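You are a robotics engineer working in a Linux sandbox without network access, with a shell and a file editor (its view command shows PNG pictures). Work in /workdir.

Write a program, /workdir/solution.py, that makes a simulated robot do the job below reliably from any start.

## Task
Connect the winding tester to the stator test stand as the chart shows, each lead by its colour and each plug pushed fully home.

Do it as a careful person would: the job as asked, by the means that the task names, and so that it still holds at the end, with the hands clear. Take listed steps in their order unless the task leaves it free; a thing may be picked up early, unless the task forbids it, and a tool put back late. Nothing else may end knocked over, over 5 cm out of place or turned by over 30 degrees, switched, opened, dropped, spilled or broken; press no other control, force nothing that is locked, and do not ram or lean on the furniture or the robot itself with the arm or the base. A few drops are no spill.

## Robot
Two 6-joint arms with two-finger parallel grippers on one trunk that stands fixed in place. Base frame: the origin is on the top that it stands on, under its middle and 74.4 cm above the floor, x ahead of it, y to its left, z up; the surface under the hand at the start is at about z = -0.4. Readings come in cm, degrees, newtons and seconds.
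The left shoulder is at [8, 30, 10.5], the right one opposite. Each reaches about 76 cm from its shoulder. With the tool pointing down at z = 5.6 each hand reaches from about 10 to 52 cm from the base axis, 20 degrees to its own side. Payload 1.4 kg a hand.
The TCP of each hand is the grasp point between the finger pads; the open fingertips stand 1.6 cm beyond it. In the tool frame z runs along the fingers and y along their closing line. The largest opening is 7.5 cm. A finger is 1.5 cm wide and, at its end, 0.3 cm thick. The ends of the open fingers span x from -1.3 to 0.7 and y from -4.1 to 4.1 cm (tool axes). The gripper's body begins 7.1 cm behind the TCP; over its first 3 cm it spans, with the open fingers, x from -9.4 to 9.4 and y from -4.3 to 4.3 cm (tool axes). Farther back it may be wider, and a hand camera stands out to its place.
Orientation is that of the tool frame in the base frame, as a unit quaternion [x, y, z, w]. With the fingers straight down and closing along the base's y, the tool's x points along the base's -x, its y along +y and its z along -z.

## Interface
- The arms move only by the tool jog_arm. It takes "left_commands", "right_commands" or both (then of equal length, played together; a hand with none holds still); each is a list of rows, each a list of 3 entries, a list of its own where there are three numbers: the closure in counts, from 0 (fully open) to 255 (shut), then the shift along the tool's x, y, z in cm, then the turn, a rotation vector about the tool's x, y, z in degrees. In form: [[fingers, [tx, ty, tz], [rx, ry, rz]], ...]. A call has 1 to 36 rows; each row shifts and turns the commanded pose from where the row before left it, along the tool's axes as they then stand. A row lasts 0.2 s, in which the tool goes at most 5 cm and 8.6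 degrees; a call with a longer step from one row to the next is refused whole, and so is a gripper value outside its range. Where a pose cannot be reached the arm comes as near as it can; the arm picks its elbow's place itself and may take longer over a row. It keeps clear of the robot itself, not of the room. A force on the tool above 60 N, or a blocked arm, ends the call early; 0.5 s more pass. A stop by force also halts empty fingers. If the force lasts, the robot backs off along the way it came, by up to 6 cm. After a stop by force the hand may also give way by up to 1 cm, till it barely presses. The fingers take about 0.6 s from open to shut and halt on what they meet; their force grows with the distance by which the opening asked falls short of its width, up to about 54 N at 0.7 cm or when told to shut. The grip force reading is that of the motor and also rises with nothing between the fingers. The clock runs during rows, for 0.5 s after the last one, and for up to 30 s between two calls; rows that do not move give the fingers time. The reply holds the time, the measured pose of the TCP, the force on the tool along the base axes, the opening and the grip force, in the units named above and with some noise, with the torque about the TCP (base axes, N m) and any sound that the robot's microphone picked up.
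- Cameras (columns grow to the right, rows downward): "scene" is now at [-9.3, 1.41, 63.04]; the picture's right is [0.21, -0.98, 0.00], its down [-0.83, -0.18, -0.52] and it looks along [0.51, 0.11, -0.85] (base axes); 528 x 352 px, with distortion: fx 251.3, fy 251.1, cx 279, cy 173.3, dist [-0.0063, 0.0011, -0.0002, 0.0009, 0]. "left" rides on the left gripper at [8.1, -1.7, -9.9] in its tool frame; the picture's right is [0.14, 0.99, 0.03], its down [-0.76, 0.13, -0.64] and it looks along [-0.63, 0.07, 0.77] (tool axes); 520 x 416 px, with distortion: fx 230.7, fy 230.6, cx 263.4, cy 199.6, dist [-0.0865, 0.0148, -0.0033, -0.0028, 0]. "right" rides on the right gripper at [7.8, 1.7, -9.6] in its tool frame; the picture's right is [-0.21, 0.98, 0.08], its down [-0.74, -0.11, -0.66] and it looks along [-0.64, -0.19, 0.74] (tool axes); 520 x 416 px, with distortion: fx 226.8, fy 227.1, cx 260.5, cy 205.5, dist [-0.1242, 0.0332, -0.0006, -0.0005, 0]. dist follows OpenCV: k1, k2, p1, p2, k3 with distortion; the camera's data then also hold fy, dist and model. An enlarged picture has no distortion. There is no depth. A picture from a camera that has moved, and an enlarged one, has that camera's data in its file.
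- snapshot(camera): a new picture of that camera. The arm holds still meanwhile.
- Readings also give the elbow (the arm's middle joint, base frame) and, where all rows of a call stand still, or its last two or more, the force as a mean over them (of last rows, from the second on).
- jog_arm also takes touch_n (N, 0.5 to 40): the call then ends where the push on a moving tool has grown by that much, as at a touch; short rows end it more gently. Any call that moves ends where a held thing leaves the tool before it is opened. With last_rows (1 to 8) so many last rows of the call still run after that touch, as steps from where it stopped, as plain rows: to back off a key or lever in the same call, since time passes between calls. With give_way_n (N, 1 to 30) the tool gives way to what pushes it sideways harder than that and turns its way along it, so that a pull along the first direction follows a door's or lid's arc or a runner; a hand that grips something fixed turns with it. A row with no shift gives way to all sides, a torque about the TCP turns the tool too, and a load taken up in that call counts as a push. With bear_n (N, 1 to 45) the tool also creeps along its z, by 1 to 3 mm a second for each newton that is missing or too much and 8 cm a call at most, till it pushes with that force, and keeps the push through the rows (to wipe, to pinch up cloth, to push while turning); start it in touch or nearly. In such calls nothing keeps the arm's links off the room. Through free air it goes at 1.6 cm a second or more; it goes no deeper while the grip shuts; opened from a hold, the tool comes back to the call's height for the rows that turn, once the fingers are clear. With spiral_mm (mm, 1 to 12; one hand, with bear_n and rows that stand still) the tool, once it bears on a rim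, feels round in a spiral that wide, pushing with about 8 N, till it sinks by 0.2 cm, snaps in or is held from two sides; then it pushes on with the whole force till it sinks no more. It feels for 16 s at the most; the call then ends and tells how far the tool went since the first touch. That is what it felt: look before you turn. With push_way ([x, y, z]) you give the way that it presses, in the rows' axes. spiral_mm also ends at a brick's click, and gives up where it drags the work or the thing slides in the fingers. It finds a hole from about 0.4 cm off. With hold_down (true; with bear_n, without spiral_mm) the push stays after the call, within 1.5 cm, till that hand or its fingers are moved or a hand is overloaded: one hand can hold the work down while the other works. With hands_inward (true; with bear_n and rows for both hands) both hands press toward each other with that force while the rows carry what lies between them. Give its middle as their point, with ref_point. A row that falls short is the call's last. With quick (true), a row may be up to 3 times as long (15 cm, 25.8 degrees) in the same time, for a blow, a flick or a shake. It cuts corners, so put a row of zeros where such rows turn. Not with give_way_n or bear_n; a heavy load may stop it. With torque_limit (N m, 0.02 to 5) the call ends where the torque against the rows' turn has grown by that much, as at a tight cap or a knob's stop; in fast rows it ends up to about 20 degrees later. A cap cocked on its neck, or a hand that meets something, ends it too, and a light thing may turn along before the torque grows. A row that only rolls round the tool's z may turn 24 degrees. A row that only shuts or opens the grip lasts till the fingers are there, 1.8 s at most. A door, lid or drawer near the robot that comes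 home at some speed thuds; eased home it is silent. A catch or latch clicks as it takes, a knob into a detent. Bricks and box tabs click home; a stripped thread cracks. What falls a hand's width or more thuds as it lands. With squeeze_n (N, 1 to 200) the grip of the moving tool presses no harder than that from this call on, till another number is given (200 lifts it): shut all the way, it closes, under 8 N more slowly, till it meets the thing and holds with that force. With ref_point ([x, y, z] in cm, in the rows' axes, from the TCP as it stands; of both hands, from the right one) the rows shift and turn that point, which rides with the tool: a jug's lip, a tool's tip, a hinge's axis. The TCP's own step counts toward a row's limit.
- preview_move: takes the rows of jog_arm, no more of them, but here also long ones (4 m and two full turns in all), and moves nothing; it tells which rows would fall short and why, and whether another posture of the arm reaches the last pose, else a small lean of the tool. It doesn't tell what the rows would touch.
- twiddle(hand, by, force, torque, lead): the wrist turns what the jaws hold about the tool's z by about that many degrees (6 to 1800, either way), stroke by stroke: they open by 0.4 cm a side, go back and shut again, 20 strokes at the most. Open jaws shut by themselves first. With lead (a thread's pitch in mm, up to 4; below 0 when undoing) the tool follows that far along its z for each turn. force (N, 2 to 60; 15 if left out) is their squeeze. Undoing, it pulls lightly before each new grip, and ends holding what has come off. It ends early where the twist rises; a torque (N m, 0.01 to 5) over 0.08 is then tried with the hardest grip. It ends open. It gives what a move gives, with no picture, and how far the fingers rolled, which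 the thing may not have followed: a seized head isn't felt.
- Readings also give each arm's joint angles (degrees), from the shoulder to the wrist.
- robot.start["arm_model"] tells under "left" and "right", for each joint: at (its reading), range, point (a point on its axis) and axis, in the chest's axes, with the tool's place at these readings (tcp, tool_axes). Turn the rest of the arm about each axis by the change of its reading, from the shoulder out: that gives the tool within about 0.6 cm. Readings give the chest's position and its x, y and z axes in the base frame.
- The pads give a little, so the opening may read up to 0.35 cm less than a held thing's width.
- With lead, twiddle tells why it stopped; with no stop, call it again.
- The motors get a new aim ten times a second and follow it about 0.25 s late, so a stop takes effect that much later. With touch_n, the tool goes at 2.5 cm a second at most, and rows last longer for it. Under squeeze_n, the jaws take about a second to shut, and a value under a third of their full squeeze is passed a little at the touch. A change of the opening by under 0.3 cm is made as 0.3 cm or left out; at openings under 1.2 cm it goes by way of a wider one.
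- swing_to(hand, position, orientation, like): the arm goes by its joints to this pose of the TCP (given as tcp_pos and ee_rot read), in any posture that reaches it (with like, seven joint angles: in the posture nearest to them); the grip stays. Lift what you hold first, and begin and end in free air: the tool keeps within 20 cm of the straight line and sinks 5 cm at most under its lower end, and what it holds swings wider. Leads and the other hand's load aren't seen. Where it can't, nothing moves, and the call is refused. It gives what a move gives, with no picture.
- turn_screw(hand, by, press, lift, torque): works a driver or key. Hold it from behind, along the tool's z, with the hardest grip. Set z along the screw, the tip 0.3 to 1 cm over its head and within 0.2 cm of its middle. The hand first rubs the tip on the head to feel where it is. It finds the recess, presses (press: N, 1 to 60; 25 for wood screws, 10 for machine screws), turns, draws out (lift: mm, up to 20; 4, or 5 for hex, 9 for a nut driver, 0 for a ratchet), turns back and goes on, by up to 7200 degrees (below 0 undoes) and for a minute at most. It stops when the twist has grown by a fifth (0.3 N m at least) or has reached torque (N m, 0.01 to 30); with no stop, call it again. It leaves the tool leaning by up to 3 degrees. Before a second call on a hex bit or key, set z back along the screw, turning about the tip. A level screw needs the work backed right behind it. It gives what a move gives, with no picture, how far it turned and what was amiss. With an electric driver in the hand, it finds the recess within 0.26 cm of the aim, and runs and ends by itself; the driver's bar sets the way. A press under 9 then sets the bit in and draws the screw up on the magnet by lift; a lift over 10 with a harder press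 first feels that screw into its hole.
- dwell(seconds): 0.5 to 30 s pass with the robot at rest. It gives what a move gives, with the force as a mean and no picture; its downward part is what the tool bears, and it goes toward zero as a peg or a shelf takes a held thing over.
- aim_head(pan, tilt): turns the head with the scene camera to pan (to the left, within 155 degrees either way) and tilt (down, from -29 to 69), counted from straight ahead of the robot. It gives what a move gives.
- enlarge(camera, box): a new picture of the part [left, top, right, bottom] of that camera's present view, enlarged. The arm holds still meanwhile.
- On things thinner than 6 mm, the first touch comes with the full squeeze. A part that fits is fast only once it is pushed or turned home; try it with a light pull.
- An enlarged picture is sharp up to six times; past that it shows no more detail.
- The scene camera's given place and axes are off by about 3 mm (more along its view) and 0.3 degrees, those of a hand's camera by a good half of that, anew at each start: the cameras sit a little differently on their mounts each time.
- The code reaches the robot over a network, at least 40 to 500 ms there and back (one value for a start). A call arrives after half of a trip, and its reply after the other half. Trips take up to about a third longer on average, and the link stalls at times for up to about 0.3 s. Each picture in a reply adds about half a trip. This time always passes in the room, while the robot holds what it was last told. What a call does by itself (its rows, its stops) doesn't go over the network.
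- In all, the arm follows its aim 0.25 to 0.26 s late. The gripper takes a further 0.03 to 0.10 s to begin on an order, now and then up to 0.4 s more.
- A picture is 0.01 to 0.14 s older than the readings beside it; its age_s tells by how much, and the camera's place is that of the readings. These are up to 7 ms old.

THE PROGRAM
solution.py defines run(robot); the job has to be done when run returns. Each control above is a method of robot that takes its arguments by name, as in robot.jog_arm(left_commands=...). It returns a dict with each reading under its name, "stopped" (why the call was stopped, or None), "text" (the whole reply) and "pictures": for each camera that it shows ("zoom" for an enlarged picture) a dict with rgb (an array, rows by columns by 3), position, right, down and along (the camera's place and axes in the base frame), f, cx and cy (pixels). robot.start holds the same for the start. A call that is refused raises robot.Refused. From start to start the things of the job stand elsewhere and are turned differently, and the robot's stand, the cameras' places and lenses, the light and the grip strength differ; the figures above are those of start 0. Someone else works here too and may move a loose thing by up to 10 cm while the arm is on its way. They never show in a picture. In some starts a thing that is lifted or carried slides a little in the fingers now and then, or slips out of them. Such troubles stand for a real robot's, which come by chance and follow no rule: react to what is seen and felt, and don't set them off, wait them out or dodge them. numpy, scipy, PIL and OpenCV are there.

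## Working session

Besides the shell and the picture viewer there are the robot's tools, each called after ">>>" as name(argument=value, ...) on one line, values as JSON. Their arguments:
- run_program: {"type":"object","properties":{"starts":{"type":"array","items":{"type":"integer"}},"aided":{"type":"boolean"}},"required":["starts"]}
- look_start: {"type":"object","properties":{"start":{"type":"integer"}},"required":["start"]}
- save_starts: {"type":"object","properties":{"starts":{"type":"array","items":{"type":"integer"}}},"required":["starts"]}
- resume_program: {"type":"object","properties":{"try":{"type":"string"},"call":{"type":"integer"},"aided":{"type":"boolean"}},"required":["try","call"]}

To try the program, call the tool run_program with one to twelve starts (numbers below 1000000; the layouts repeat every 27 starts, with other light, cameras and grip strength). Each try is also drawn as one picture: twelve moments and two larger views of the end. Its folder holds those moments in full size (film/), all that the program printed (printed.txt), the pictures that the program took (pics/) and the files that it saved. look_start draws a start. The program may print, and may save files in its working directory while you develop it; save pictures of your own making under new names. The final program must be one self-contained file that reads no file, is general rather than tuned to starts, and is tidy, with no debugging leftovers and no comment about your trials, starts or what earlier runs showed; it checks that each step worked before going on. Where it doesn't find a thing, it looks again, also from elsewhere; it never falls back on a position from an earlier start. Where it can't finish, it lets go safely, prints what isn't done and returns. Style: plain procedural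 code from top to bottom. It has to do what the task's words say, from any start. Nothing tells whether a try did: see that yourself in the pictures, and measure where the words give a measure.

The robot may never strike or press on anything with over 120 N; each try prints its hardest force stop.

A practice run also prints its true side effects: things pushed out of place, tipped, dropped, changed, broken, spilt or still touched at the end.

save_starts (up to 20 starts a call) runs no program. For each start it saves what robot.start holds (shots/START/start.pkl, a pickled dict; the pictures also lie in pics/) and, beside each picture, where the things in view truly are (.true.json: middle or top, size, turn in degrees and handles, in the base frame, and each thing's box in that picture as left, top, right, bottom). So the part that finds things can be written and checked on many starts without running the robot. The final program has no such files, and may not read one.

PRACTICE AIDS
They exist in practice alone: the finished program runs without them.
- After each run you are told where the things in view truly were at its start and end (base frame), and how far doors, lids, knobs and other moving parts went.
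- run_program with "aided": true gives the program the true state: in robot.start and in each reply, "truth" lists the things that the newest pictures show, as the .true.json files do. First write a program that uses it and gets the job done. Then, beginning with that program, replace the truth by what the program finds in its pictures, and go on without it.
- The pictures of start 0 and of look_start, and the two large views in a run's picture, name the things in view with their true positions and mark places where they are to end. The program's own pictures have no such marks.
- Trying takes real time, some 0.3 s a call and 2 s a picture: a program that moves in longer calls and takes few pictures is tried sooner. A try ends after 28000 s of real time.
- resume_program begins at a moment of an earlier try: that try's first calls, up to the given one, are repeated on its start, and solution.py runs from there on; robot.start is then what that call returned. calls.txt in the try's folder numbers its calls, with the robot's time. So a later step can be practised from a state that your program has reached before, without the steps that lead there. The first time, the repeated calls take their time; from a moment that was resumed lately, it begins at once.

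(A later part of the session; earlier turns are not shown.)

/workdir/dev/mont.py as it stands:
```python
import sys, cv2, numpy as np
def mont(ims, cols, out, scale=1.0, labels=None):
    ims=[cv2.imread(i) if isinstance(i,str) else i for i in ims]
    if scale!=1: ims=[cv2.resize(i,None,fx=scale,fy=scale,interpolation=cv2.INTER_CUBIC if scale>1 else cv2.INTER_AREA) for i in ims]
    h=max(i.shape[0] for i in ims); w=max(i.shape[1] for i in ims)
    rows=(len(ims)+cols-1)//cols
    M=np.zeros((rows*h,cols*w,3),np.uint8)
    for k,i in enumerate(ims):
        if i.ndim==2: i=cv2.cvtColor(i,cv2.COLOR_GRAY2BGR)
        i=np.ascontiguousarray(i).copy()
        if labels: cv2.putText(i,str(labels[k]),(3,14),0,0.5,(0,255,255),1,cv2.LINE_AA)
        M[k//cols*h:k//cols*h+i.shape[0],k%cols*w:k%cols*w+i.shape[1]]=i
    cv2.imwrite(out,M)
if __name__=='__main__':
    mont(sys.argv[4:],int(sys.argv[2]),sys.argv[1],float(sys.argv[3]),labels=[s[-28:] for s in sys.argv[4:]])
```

View /workdir/view/m1.png

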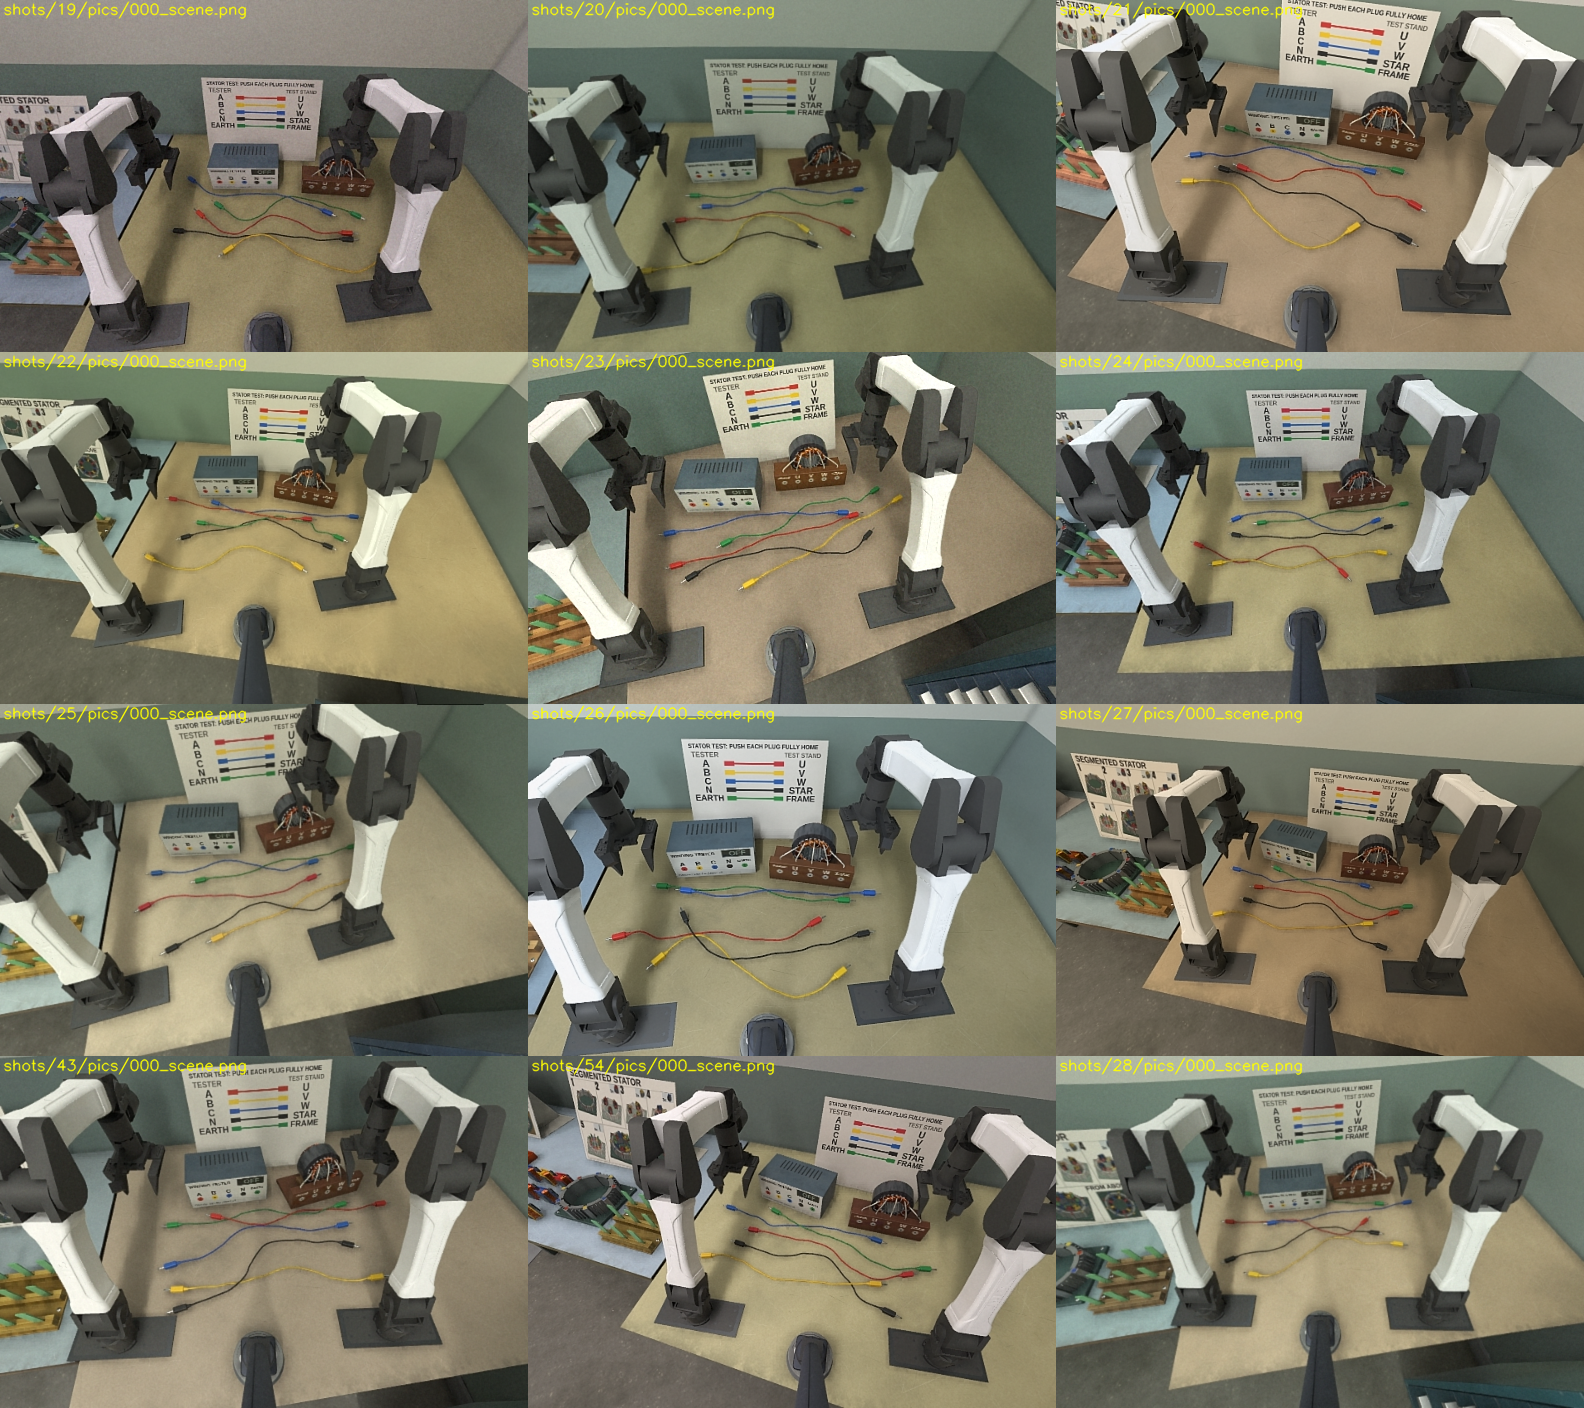

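```bash
cd /workdir; cat > solution.py <<'E'
import numpy as np, pickle, time
from scipy.spatial.transform import Rotation as Rot
def run(robot):
    log=[]
    def rec(tag,r):
        log.append((tag,r)); print('==',tag, list(r.keys()), list(r.get('pictures',{}).keys())); print(r['text'])
        return r
    print(robot.start.get('truth'))
    print([a for a in dir(robot) if not a.startswith('_')])
    rec('z1',robot.enlarge(camera='scene',box=[240,62,340,142]))
    rec('z2',robot.enlarge(camera='scene',box=[330,90,440,170]))
    rec('z3',robot.enlarge(camera='scene',box=[300,0,460,110]))
    rec('z4',robot.enlarge(camera='left',box=[170,30,256,99]))
    rec('z5',robot.enlarge(camera='right',box=[280,90,366,159]))
    rec('z6',robot.enlarge(camera='left',box=[90,160,176,229]))
    Z=[0,[0,0,0],[0,0,0]]
    rec('still',robot.jog_arm(left_commands=[Z]*3))
    rec('still',robot.jog_arm(left_commands=[Z]*3))
    rec('prev',robot.preview_move(left_commands=[[0,[0,0,-15],[0,0,0]]]))
    rec('back',robot.jog_arm(left_commands=[[0,[2,0,0],[0,0,0]]]*5))
    rec('still',robot.jog_arm(left_commands=[Z]*3))
    rec('fwd',robot.jog_arm(left_commands=[[0,[-2,0,0],[0,0,0]]]*5))
    rec('dwell',robot.dwell(seconds=1))
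    rec('snap',robot.snapshot(camera='left'))
    rec('head',robot.aim_head(pan=0,tilt=55))
    pickle.dump(log,open('log.pkl','wb'))
E
```

```text
(no output)
```

>>> run_program(starts=[0], aided=true)

```text
start 0: the program ran to its end; ended at 13 s after 15 calls; force stops 0; side effects: none; picture: runs/003_start0/film.png
truly, at the start (base frame, cm): red test lead middle [29.7, -1.5, -0.1]; red plug middle [34.5, 23.6, 0.3], turned -155.0 degrees; red plug middle [26.2, -25.6, 0.3], turned -178.0 degrees; yellow test lead middle [20.8, 9.6, -0.1]; yellow plug middle [22.6, 35.0, 0.3], turned -155.0 degrees; yellow plug middle [21.7, -16.2, 0.3], turned -84.0 degrees; blue test lead middle [39.2, 8.8, -0.1]; blue plug middle [42.8, 34.1, 0.3], turned -35.0 degrees; blue plug middle [36.9, -16.9, 0.3], turned -52.0 degrees; black test lead middle [24.5, 2.0, -0.1]; black plug middle [28.8, 26.2, 0.3], turned -85.0 degrees; black plug middle [13.9, -19.6, 0.3], turned -178.0 degrees; green test lead middle [34.1, -6.0, 0.0]; green plug middle [42.7, 18.6, 0.3], turned -144.0 degrees; green plug middle [28.9, -30.7, 0.3], turned -22.0 degrees; stator test stand middle [46.5, -19.6, 6.7], turned -96.0 degrees
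truly, at the end (base frame, cm): red test lead middle [29.7, -1.5, -0.1]; red plug middle [34.5, 23.6, 0.3], turned -155.0 degrees; red plug middle [26.2, -25.6, 0.3], turned -178.0 degrees; yellow test lead middle [20.8, 9.6, -0.1]; yellow plug middle [22.6, 35.0, 0.3], turned -155.0 degrees; yellow plug middle [21.7, -16.2, 0.3], turned -84.0 degrees; blue test lead middle [39.2, 8.8, -0.1]; blue plug middle [42.8, 34.1, 0.3], turned -35.0 degrees; blue plug middle [36.9, -16.9, 0.3], turned -52.0 degrees; black test lead middle [24.5, 2.0, -0.1]; black plug middle [28.8, 26.2, 0.3], turned -85.0 degrees; black plug middle [13.9, -19.6, 0.3], turned -178.0 degrees; green test lead middle [34.1, -6.0, 0.0]; green plug middle [42.7, 18.6, 0.3], turned -144.0 degrees; green plug middle [28.9, -30.7, 0.3], turned -22.0 degrees; stator test stand middle [46.5, -19.6, 6.7], turned -96.0 degrees
hest axes: [[1.0, 0.0, 0.0], [0.0, 1.0, 0.0], [0.0, 0.0, 1.0]]
head pan, tilt: [11.9, 58.4]
== dwell ['stopped', 'text', 'time_s', 'left_tcp_pos', 'left_ee_rot', 'left_contact_force', 'left_mean force', 'left_ft_torque', 'left_width', 'left_grip_force', 'left_joint angles', 'left_elbow', 'right_tcp_pos', 'right_ee_rot', 'right_contact_force', 'right_mean force', 'right_ft_torque', 'right_width', 'right_grip_force', 'right_joint angles', 'right_elbow', 'chest position', 'chest axes', 'head pan, tilt', 'truth', 'pictures'] []
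time_s: 11.3
left_tcp_pos: [39.63, 29.48, 11.81]
left_ee_rot: [-0.001, 1.0, -0.005, -0.001]
left_contact_force: [-6.6, -0.1, -3.4]
left_mean force: [-6.92, -0.21, -2.82]
left_ft_torque: [0.01, -0.03, 0.04]
left_width: 7.5
left_grip_force: 0.1
left_joint angles: [0.5, 24.4, 0.0, 76.5, 79.3, 89.4, 0.7]
left_elbow: [18.88, 29.91, 34.61]
right_tcp_pos: [39.72, -29.41, 12.13]
right_ee_rot: [0.001, 1.0, 0.006, -0.013]
right_contact_force: [-0.1, 0.2, -0.5]
right_mean force: [0.31, 0.07, 0.13]
right_ft_torque: [-0.02, 0.02, 0.03]
right_width: 7.5
right_grip_force: 0.0
right_joint angles: [0.6, 26.0, 0.0, 73.6, 81.8, 89.3, 0.7]
right_elbow: [19.6, -29.9, 34.2]
chest position: [-0.0, 0.01, 10.49]
chest axes: [[1.0, 0.0, 0.0], [0.0, 1.0, 0.0], [0.0, 0.0, 1.0]]
head pan, tilt: [11.9, 58.4]
== snap ['stopped', 'text', 'taken', 'truth', 'pictures'] ['left']
taken
== head ['stopped', 'text', 'time_s', 'left_tcp_pos', 'left_ee_rot', 'left_contact_force', 'left_ft_torque', 'left_width', 'left_grip_force', 'left_joint angles', 'left_elbow', 'right_tcp_pos', 'right_ee_rot', 'right_contact_force', 'right_ft_torque', 'right_width', 'right_grip_force', 'right_joint angles', 'right_elbow', 'chest position', 'chest axes', 'head pan, tilt', 'truth', 'pictures'] []
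time_s: 13.0
left_tcp_pos: [39.63, 29.48, 11.81]
left_ee_rot: [-0.001, 1.0, -0.005, -0.001]
left_contact_force: [-6.3, -1.0, -2.8]
left_ft_torque: [0.0, -0.05, 0.03]
left_width: 7.5
left_grip_force: 0.1
left_joint angles: [0.5, 24.4, 0.0, 76.5, 79.3, 89.4, 0.7]
left_elbow: [18.88, 29.91, 34.61]
right_tcp_pos: [39.72, -29.41, 12.13]
right_ee_rot: [0.001, 1.0, 0.006, -0.013]
right_contact_force: [-0.7, 0.6, 0.7]
right_ft_torque: [0.01, 0.01, 0.0]
right_width: 7.5
right_grip_force: 0.0
right_joint angles: [0.6, 26.0, 0.0, 73.6, 81.8, 89.3, 0.7]
right_elbow: [19.6, -29.9, 34.2]
chest position: [-0.0, 0.01, 10.49]
chest axes: [[1.0, 0.0, 0.0], [0.0, 1.0, 0.0], [0.0, 0.0, 1.0]]
head pan, tilt: [0.0, 54.9]
```

```bash
cd /workdir; ls runs/003_start0 runs/003_start0/pics; cat runs/003_start0/calls.txt | cut -c1-200; grep -v -E "^(right_|chest|head)" runs/003_start0/printed.txt | cut -c1-400 | tail -n +2 | head -90; python3 dev/mont.py view/m1.png 3 1 runs/003_start0/pics/*zoom*.png; cat runs/003_start0/pics/*zoom*.json
```

```text
runs/003_start0:
calls.txt
film
film.png
log.pkl
pics
printed.txt
solution.py

runs/003_start0/pics:
000_left.json
000_left.png
000_right.json
000_right.png
000_scene.json
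000_scene.png
001_zoom.json
001_zoom.png
002_zoom.json
002_zoom.png
003_zoom.json
003_zoom.png
004_zoom.json
004_zoom.png
005_zoom.json
005_zoom.png
006_zoom.json
006_zoom.png
015_left.json
015_left.png
1 0.1 s enlarge
2 0.5 s enlarge
3 0.8 s enlarge
4 1.1 s enlarge
5 1.5 s enlarge
6 1.8 s enlarge
7 3.2 s jog_arm
8 4.6 s jog_arm
9 4.8 s preview_move
10 6.5 s jog_arm
11 7.8 s jog_arm
12 9.6 s jog_arm
13 11.3 s dwell
14 11.5 s snapshot
15 13.0 s aim_head
['Refused', 'start']
== z1 ['stopped', 'text', '4.41 times; it has an f, cx and cy of its own', 'truth', 'pictures'] ['zoom']
4.41 times; it has an f, cx and cy of its own
== z2 ['stopped', 'text', '4.42 times; it has an f, cx and cy of its own', 'truth', 'pictures'] ['zoom']
4.42 times; it has an f, cx and cy of its own
== z3 ['stopped', 'text', '3.20 times; it has an f, cx and cy of its own', 'truth', 'pictures'] ['zoom']
3.20 times; it has an f, cx and cy of its own
== z4 ['stopped', 'text', '5.47 times; it has an f, cx and cy of its own', 'truth', 'pictures'] ['zoom']
5.47 times; it has an f, cx and cy of its own
== z5 ['stopped', 'text', '5.53 times; it has an f, cx and cy of its own', 'truth', 'pictures'] ['zoom']
5.53 times; it has an f, cx and cy of its own
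== z6 ['stopped', 'text', '5.59 times; it has an f, cx and cy of its own', 'truth', 'pictures'] ['zoom']
5.59 times; it has an f, cx and cy of its own
== still ['stopped', 'text', 'time_s', 'left_tcp_pos', 'left_ee_rot', 'left_contact_force', 'left_mean force', 'left_ft_torque', 'left_width', 'left_grip_force', 'left_joint angles', 'left_elbow', 'right_tcp_pos', 'right_ee_rot', 'right_contact_force', 'right_mean force', 'right_ft_torque', 'right_width', 'right_grip_force', 'right_joint angles', 'right_elbow', "left joints allow a turn about the 
time_s: 3.2
left_tcp_pos: [39.77, 29.42, 11.62]
left_ee_rot: [-0.001, 1.0, -0.004, -0.006]
left_contact_force: [-0.1, -0.4, -0.2]
left_mean force: [-0.14, -0.01, 0.08]
left_ft_torque: [0.0, 0.03, 0.03]
left_width: 7.5
left_grip_force: 0.0
left_joint angles: [0.6, 25.3, 0.0, 75.7, 79.8, 89.4, 0.7]
left_elbow: [19.31, 29.9, 34.41]
left joints allow a turn about the tool's z of: [120.0, -120.0]
== still ['stopped', 'text', 'time_s', 'left_tcp_pos', 'left_ee_rot', 'left_contact_force', 'left_mean force', 'left_ft_torque', 'left_width', 'left_grip_force', 'left_joint angles', 'left_elbow', 'right_tcp_pos', 'right_ee_rot', 'right_contact_force', 'right_mean force', 'right_ft_torque', 'right_width', 'right_grip_force', 'right_joint angles', 'right_elbow', "left joints allow a turn about the 
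time_s: 4.6
left_tcp_pos: [39.77, 29.42, 11.62]
left_ee_rot: [-0.001, 1.0, -0.004, -0.006]
left_contact_force: [-0.3, 0.2, 0.7]
left_mean force: [-0.07, -0.18, -0.09]
left_ft_torque: [-0.02, 0.0, -0.01]
left_width: 7.5
left_grip_force: 0.1
left_joint angles: [0.6, 25.3, 0.0, 75.7, 79.8, 89.4, 0.7]
left_elbow: [19.31, 29.9, 34.41]
left joints allow a turn about the tool's z of: [120.0, -120.0]
== prev ['stopped', 'text', 'left hand would fall short', 'truth', 'pictures'] []
left hand would fall short: row 1 (row 1: joint 4 at its end (1 is at the shoulder); short by 11.7 cm and 0.0 degrees; no clear posture reaches the last pose from here; it does with the tool turned by [0.0, -30.0, 0.0] degrees about the base axes)
== back ['stopped', 'text', 'time_s', 'left_tcp_pos', 'left_ee_rot', 'left_contact_force', 'left_ft_torque', 'left_width', 'left_grip_force', 'left_joint angles', 'left_elbow', 'right_tcp_pos', 'right_ee_rot', 'right_contact_force', 'right_ft_torque', 'right_width', 'right_grip_force', 'right_joint angles', 'right_elbow', "left joints allow a turn about the tool's z of", 'chest position', 'chest a
time_s: 6.5
left_tcp_pos: [29.91, 29.57, 11.78]
left_ee_rot: [0.0, 1.0, -0.004, -0.015]
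left_contact_force: [3.5, 1.2, 2.4]
left_ft_torque: [0.01, 0.02, -0.01]
left_width: 7.5
left_grip_force: 0.0
left_joint angles: [0.5, 4.0, 0.0, 102.4, 75.3, 89.4, 0.5]
left_elbow: [9.79, 30.0, 36.8]
left joints allow a turn about the tool's z of: [120.0, -120.0]
== still ['stopped', 'text', 'time_s', 'left_tcp_pos', 'left_ee_rot', 'left_contact_force', 'left_mean force', 'left_ft_torque', 'left_width', 'left_grip_force', 'left_joint angles', 'left_elbow', 'right_tcp_pos', 'right_ee_rot', 'right_contact_force', 'right_mean force', 'right_ft_torque', 'right_width', 'right_grip_force', 'right_joint angles', 'right_elbow', "left joints allow a turn about the 
time_s: 7.8
left_tcp_pos: [30.0, 29.57, 11.68]
left_ee_rot: [0.001, 1.0, -0.004, -0.013]
left_contact_force: [5.2, 0.2, 1.0]
left_mean force: [4.86, -0.16, 1.78]
left_ft_torque: [-0.01, 0.02, -0.03]
left_width: 7.5
left_grip_force: 0.1
left_joint angles: [0.6, 4.0, 0.0, 102.6, 74.9, 89.4, 0.5]
left_elbow: [9.79, 30.0, 36.8]
left joints allow a turn about the tool's z of: [120.0, -120.0]
== fwd ['stopped', 'text', 'time_s', 'left_tcp_pos', 'left_ee_rot', 'left_contact_force', 'left_ft_torque', 'left_width', 'left_grip_force', 'left_joint angles', 'left_elbow', 'right_tcp_pos', 'right_ee_rot', 'right_contact_force', 'right_ft_torque', 'right_width', 'right_grip_force', 'right_joint angles', 'right_elbow', "left joints allow a turn about the tool's z of", 'chest position', 'chest ax
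time_s: 9.6
left_tcp_pos: [39.94, 29.49, 11.74]
left_ee_rot: [-0.001, 1.0, -0.005, 0.005]
left_contact_force: [-5.4, 0.3, -1.8]
left_ft_torque: [-0.03, -0.09, 0.03]
left_width: 7.5
left_grip_force: 0.0
left_joint angles: [0.5, 24.3, 0.0, 76.6, 78.5, 89.4, 0.7]
left_elbow: [18.88, 29.91, 34.61]
left joints allow a turn about the tool's z of: [120.0, -120.0]
== dwell ['stopped', 'text', 'time_s', 'left_tcp_pos', 'left_ee_rot', 'left_contact_force', 'left_mean force', 'left_ft_torque', 'left_width', 'left_grip_force', 'left_joint angles', 'left_elbow', 'right_tcp_pos', 'right_ee_rot', 'right_contact_force', 'right_mean force', 'right_ft_torque', 'right_width', 'right_grip_force', 'right_joint angles', 'right_elbow', 'chest position', 'chest axes', 'hea
time_s: 11.3
left_tcp_pos: [39.63, 29.48, 11.81]
left_ee_rot: [-0.001, 1.0, -0.005, -0.001]
left_contact_force: [-6.6, -0.1, -3.4]
left_mean force: [-6.92, -0.21, -2.82]
left_ft_torque: [0.01, -0.03, 0.04]
left_width: 7.5
left_grip_force: 0.1
left_joint angles: [0.5, 24.4, 0.0, 76.5, 79.3, 89.4, 0.7]
left_elbow: [18.88, 29.91, 34.61]
== snap ['stopped', 'text', 'taken', 'truth', 'pictures'] ['left']
taken
== head ['stopped', 'text', 'time_s', 'left_tcp_pos', 'left_ee_rot', 'left_contact_force', 'left_ft_torque', 'left_width', 'left_grip_force', 'left_joint angles', 'left_elbow', 'right_tcp_pos', 'right_ee_rot', 'right_contact_force', 'right_ft_torque', 'right_width', 'right_grip_force', 'right_joint angles', 'right_elbow', 'chest position', 'chest axes', 'head pan, tilt', 'truth', 'pictures'] []
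time_s: 13.0
left_tcp_pos: [39.63, 29.48, 11.81]
left_ee_rot: [-0.001, 1.0, -0.005, -0.001]
{"position": [-9.3, 1.41, 63.04], "right": [0.2058, -0.9786, 0.0], "down": [-0.8339, -0.1753, -0.5232], "along": [0.512, 0.1077, -0.8522], "f": 1108.6, "cx": 215.7, "cy": 492.1, "age_s": 0.046}{"position": [-9.3, 1.41, 63.04], "right": [0.2058, -0.9786, 0.0], "down": [-0.8339, -0.1753, -0.5232], "along": [0.512, 0.1077, -0.8522], "f": 1109.8, "cx": -204.5, "cy": 368.5, "age_s": 0.018}{"position": [-9.3, 1.41, 63.04], "right": [0.2058, -0.9786, 0.0], "down": [-0.8339, -0.1753, -0.5232], "along": [0.512, 0.1077, -0.8522], "f": 803.9, "cx": -59.7, "cy": 556.7, "age_s": 0.024}{"position": [31.7, 27.89, 21.66], "right": [-0.1449, 0.9887, -0.0389], "down": [0.7696, 0.1373, 0.6237], "along": [0.6219, 0.0604, -0.7807], "f": 1262.3, "cx": 547.7, "cy": 974.3, "age_s": 0.014}{"position": [32.04, -27.81, 22.05], "right": [0.2063, 0.9761, -0.0675], "down": [0.7586, -0.1159, 0.6412], "along": [0.6181, -0.1835, -0.7644], "f": 1254.1, "cx": -103.5, "cy": 675.7, "age_s": 0.018}{"position": [31.7, 27.89, 21.66], "right": [-0.1449, 0.9887, -0.0389], "down": [0.7696, 0.1373, 0.6237], "along": [0.6219, 0.0604, -0.7807], "f": 1288.5, "cx": 1012.2, "cy": 235.3, "age_s": 0.026}
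```

View /workdir/view/m1.png

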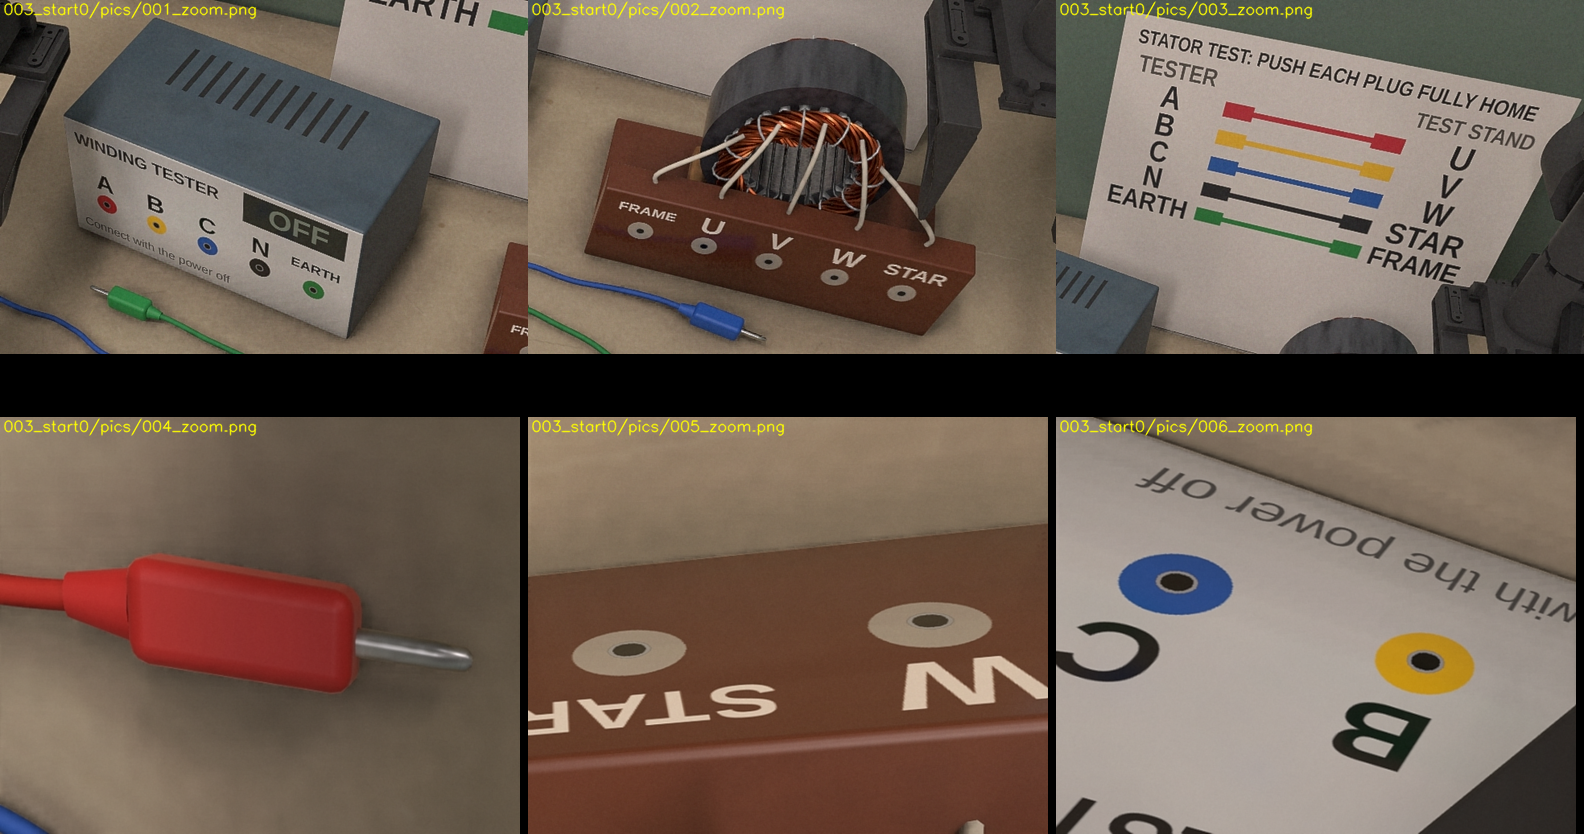

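```bash
cd /workdir; cat > dev/lib0.py <<'E'
import numpy as np, pickle, time, cv2
from scipy.spatial.transform import Rotation as Rot
np.set_printoptions(precision=2,suppress=True,linewidth=200)
def rv(v): return Rot.from_rotvec(np.radians(v)).as_matrix()
def tov(R): return np.degrees(Rot.from_matrix(R).as_rotvec())
DOWN=np.diag([-1.,1,-1])
def ori(yaw,tilt,roll=0): return rv([0,0,yaw])@rv([roll,0,0])@rv([0,-tilt,0])@DOWN
S={}
LOG=[]
def init(robot):
    S['robot']=robot; S['r']=robot.start
    for h in ('left','right'):
        p,R=read(h); S[h]=dict(p=p,R=R,g=0)
def read(h):
    r=S['r']; return np.array(r[h+'_tcp_pos']),Rot.from_quat(r[h+'_ee_rot']).as_matrix()
def rows_to(h,p,R,g=None,step=3.,turn=7.,n=None):
    a=S[h]
    if g is not None: a['g']=g
    p=np.array(p,float)
    w=tov(a['R'].T@R)
    n=n or max(1,int(np.ceil(max(np.linalg.norm(p-a['p'])/step,np.linalg.norm(w)/turn))))
    d=(p-a['p'])/n; rows=[]
    for i in range(n):
        rows.append([a['g'],(a['R'].T@d).tolist(),(w/n).tolist()])
        a['R']=a['R']@rv(w/n); a['p']=a['p']+d
    return rows
def move(h,p=None,R=None,g=None,step=3.,turn=7.,n=None,still=0,**kw):
    a=S[h]
    rows=rows_to(h,a['p'] if p is None else p,a['R'] if R is None else R,g,step,turn,n)+[[a['g'],[0,0,0],[0,0,0]]]*still
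    for i in range(0,len(rows),36):
        S['r']=S['robot'].jog_arm(**{h+'_commands':rows[i:i+36]},**kw)
    if S['r']['stopped']: print('STOPPED',S['r']['stopped'])
    return S['r']
def dwell(t):
    S['r']=S['robot'].dwell(seconds=t)
def show(h,tag=''):
    r=S['r']; p,R=read(h); a=S[h]
    LOG.append(('state',tag,h,a['p'].copy(),a['R'].copy(),r))
    print(f"{tag:8s} t{r['time_s']:.1f} cmd{a['p']} err{p-a['p']} rot{tov(R@a['R'].T)} q{np.delete(r[h+'_joint angles'],2)} F{r.get(h+'_mean force',r[h+'_contact_force'])} w{r[h+'_width']}")
def snap(c,tag=''):
    r=S['robot'].snapshot(camera=c); LOG.append(('pic',tag,c,r['pictures'][c],S['r'],r.get('truth'))); return r['pictures'][c]
def zoom(c,box,tag=''):
    r=S['robot'].enlarge(camera=c,box=[int(b) for b in box]); LOG.append(('zoom',tag,c,r['pictures']['zoom'],S['r'],r.get('truth'))); return r['pictures']['zoom']
def project(pic,P):
    P=np.atleast_2d(P)-pic['position']
    z=P@pic['along']; x=P@pic['right']/z; y=P@pic['down']/z
    if 'dist' in pic:
        k1,k2,p1,p2,k3=pic['dist']; r2=x*x+y*y; f=1+k1*r2+k2*r2**2+k3*r2**3
        x,y=x*f+2*p1*x*y+p2*(r2+2*x*x),y*f+p1*(r2+2*y*y)+2*p2*x*y
    return np.stack([pic['cx']+pic['f']*x,pic['cy']+pic.get('fy',pic['f'])*y],1)
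def zoom_at(c,pic,P,k,tag=''):
    u,v=project(pic,P)[0]; H,W=pic['rgb'].shape[:2]; w,h=W/k/2,H/k/2
    u=np.clip(u,w,W-w); v=np.clip(v,h,H-h)
    return zoom(c,[u-w,v-h,u+w,v+h],tag)
def save(): pickle.dump(LOG,open('log.pkl','wb'))
E
cat > dev/e1.py <<'E'
def run(robot):
    init(robot); h='right'
    move('left',[28,20,14],ori(-90,0))
    move(h,[30,-5,8],ori(0,0),g=200); show(h,'go')
    for i in range(6): dwell(0.5); show(h,'dw')
    dwell(5); show(h,'dw5')
    S['r']=robot.aim_head(pan=0,tilt=55)
    p=snap('scene'); zoom_at('scene',p,[30,-5,12],3); zoom_at('scene',p,[28,20,16],3)
    p=snap('left'); zoom_at('left',p,[30,-5,9],3)
    snap('right')
    for ax in range(3):
        for sg in (1,-1):
            for i in range(10):
                move(h,S[h]['p']+sg*0.15*np.eye(3)[ax]); show(h,f'ax{ax}')
    # push against the stand
    move(h,[34,-19,3],ori(0,15),g=255,still=4); show(h,'pre')
    for i in range(22):
        move(h,S[h]['p']+[0.5,0,0],still=3); show(h,'push')
    move(h,S[h]['p']+[-9,0,0],still=3); show(h,'back')
    snap('right')
    save()
E
cat dev/lib0.py dev/e1.py > solution.py
```

```text
(no output)
```

>>> run_program(starts=[0], aided=true)

```text
start 0: the program ran to its end; ended at 117 s after 101 calls; force stops 0; side effects: the hand isn't clear of blue test lead b; picture: runs/004_start0/film.png
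truly, at the start (base frame, cm): red test lead middle [29.7, -1.5, -0.1]; red plug middle [34.5, 23.6, 0.3], turned -155.0 degrees; red plug middle [26.2, -25.6, 0.3], turned -178.0 degrees; yellow test lead middle [20.8, 9.6, -0.1]; yellow plug middle [22.6, 35.0, 0.3], turned -155.0 degrees; yellow plug middle [21.7, -16.2, 0.3], turned -84.0 degrees; blue test lead middle [39.2, 8.8, -0.1]; blue plug middle [42.8, 34.1, 0.3], turned -35.0 degrees; blue plug middle [36.9, -16.9, 0.3], turned -52.0 degrees; black test lead middle [24.5, 2.0, -0.1]; black plug middle [28.8, 26.2, 0.3], turned -85.0 degrees; black plug middle [13.9, -19.6, 0.3], turned -178.0 degrees; green test lead middle [34.1, -6.0, 0.0]; green plug middle [42.7, 18.6, 0.3], turned -144.0 degrees; green plug middle [28.9, -30.7, 0.3], turned -22.0 degrees; stator test stand middle [46.5, -19.6, 6.7], turned -96.0 degrees
truly, at the end (base frame, cm): red test lead middle [29.7, -1.5, -0.1]; red plug middle [34.5, 23.6, 0.3], turned -155.0 degrees; red plug middle [26.2, -25.6, 0.3], turned -178.0 degrees; yellow test lead middle [20.8, 9.6, -0.1]; yellow plug middle [22.6, 35.0, 0.3], turned -155.0 degrees; yellow plug middle [21.7, -16.2, 0.3], turned -84.0 degrees; blue test lead middle [39.2, 8.8, -0.1]; blue plug middle [42.8, 34.1, 0.3], turned -35.0 degrees; blue plug middle [36.9, -16.9, 0.3], turned -52.0 degrees; black test lead middle [24.5, 2.0, -0.1]; black plug middle [28.8, 26.2, 0.3], turned -85.0 degrees; black plug middle [13.9, -19.6, 0.3], turned -178.0 degrees; green test lead middle [34.1, -6.0, 0.0]; green plug middle [42.7, 18.6, 0.3], turned -144.0 degrees; green plug middle [28.9, -30.7, 0.3], turned -22.0 degrees; stator test stand middle [52.6, -19.4, 6.7], turned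 -95.0 degrees
sh     t91.3 cmd[ 37.5 -19.    3. ] err[-2.33 -0.19  0.36] rot[-1.12  3.18 -0.26] q[ 20.3  10.9 112.9  45.5  95.1  20. ] F[-12.81, -1.41, 3.35] w0.0
push     t92.8 cmd[ 38. -19.   3.] err[-2.96 -0.27  0.5 ] rot[-1.38  4.33 -0.07] q[ 20.2  11.5 111.8  47.1  95.   19.7] F[-15.01, -1.42, 4.37] w0.0
push     t94.4 cmd[ 38.5 -19.    3. ] err[-3.11 -0.26  0.6 ] rot[-1.41  4.67  0.16] q[ 19.9  12.4 110.4  47.9  94.7  19.2] F[-14.25, -0.85, 4.71] w0.0
push     t95.9 cmd[ 39. -19.   3.] err[-2.98 -0.24  0.68] rot[-1.31  4.44  0.29] q[ 19.6  13.4 109.   48.1  94.6  18.8] F[-14.31, -1.02, 4.76] w0.0
push     t97.4 cmd[ 39.5 -19.    3. ] err[-3.08 -0.2   0.75] rot[-1.31  4.56  0.29] q[ 19.4  14.3 107.7  48.6  94.6  18.6] F[-14.9, -1.31, 5.19] w0.0
push     t99.0 cmd[ 40. -19.   3.] err[-3.02 -0.19  0.79] rot[-1.31  4.44  0.29] q[ 19.2  15.1 106.6  48.7  94.6  18.4] F[-15.08, -1.11, 4.91] w0.0
push     t100.5 cmd[ 40.5 -19.    3. ] err[-3.   -0.17  0.86] rot[-1.18  4.33  0.19] q[ 18.9  16.  105.2  49.   94.4  18.1] F[-15.05, -0.86, 5.47] w0.0
push     t102.0 cmd[ 41. -19.   3.] err[-2.98 -0.09  0.89] rot[-1.04  4.45 -0.02] q[ 18.6  17.1 103.7  49.4  94.4  18.2] F[-14.56, -1.3, 5.55] w0.0
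push     t103.5 cmd[ 41.5 -19.    3. ] err[-3.09 -0.12  0.9 ] rot[-1.02  4.45 -0.13] q[ 18.4  17.9 102.6  49.9  94.3  18.1] F[-14.53, -1.08, 5.11] w0.0
push     t105.1 cmd[ 42. -19.   3.] err[-3.09 -0.09  0.93] rot[-1.02  4.67 -0.13] q[ 18.1  19.  101.   50.5  94.3  17.8] F[-14.5, -1.1, 5.48] w0.0
push     t106.6 cmd[ 42.5 -19.    3. ] err[-3.04 -0.11  0.92] rot[-1.01  4.56 -0.25] q[17.8 20.  99.8 50.5 94.2 17.5] F[-14.63, -0.89, 5.52] w0.0
push     t108.1 cmd[ 43. -19.   3.] err[-3.13 -0.14  0.97] rot[-1.02  4.67 -0.13] q[17.6 20.9 98.4 51.2 94.1 17.3] F[-14.96, -1.21, 4.76] w0.0
push     t109.7 cmd[ 43.5 -19.    3. ] err[-3.27 -0.14  0.98] rot[-1.02  4.9  -0.13] q[17.4 21.8 97.1 51.8 94.  17.1] F[-15.26, -1.05, 5.0] w0.0
push     t111.2 cmd[ 44. -19.   3.] err[-3.09 -0.14  0.99] rot[-0.91  4.79 -0.12] q[17.1 23.  95.3 52.1 93.9 16.7] F[-14.75, -0.98, 5.22] w0.0
push     t112.7 cmd[ 44.5 -19.    3. ] err[-3.71 -0.22  1.13] rot[-1.26  5.82 -0.05] q[17.  23.6 94.2 53.7 93.9 16.6] F[-17.73, -1.73, 4.8] w0.0
push     t114.2 cmd[ 45. -19.   3.] err[-3.38 -0.16  1.11] rot[-1.01  5.36 -0.25] q[16.7 25.  92.3 53.8 93.8 16.5] F[-15.79, -1.12, 4.86] w0.0
back     t116.2 cmd[ 36. -19.   3.] err[-0.01  0.06 -0.16] rot[0.1  0.75 0.13] q[ 20.1  10.8 114.4  41.4  94.7  19.4] F[4.4, 0.94, 0.21] w0.0
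```

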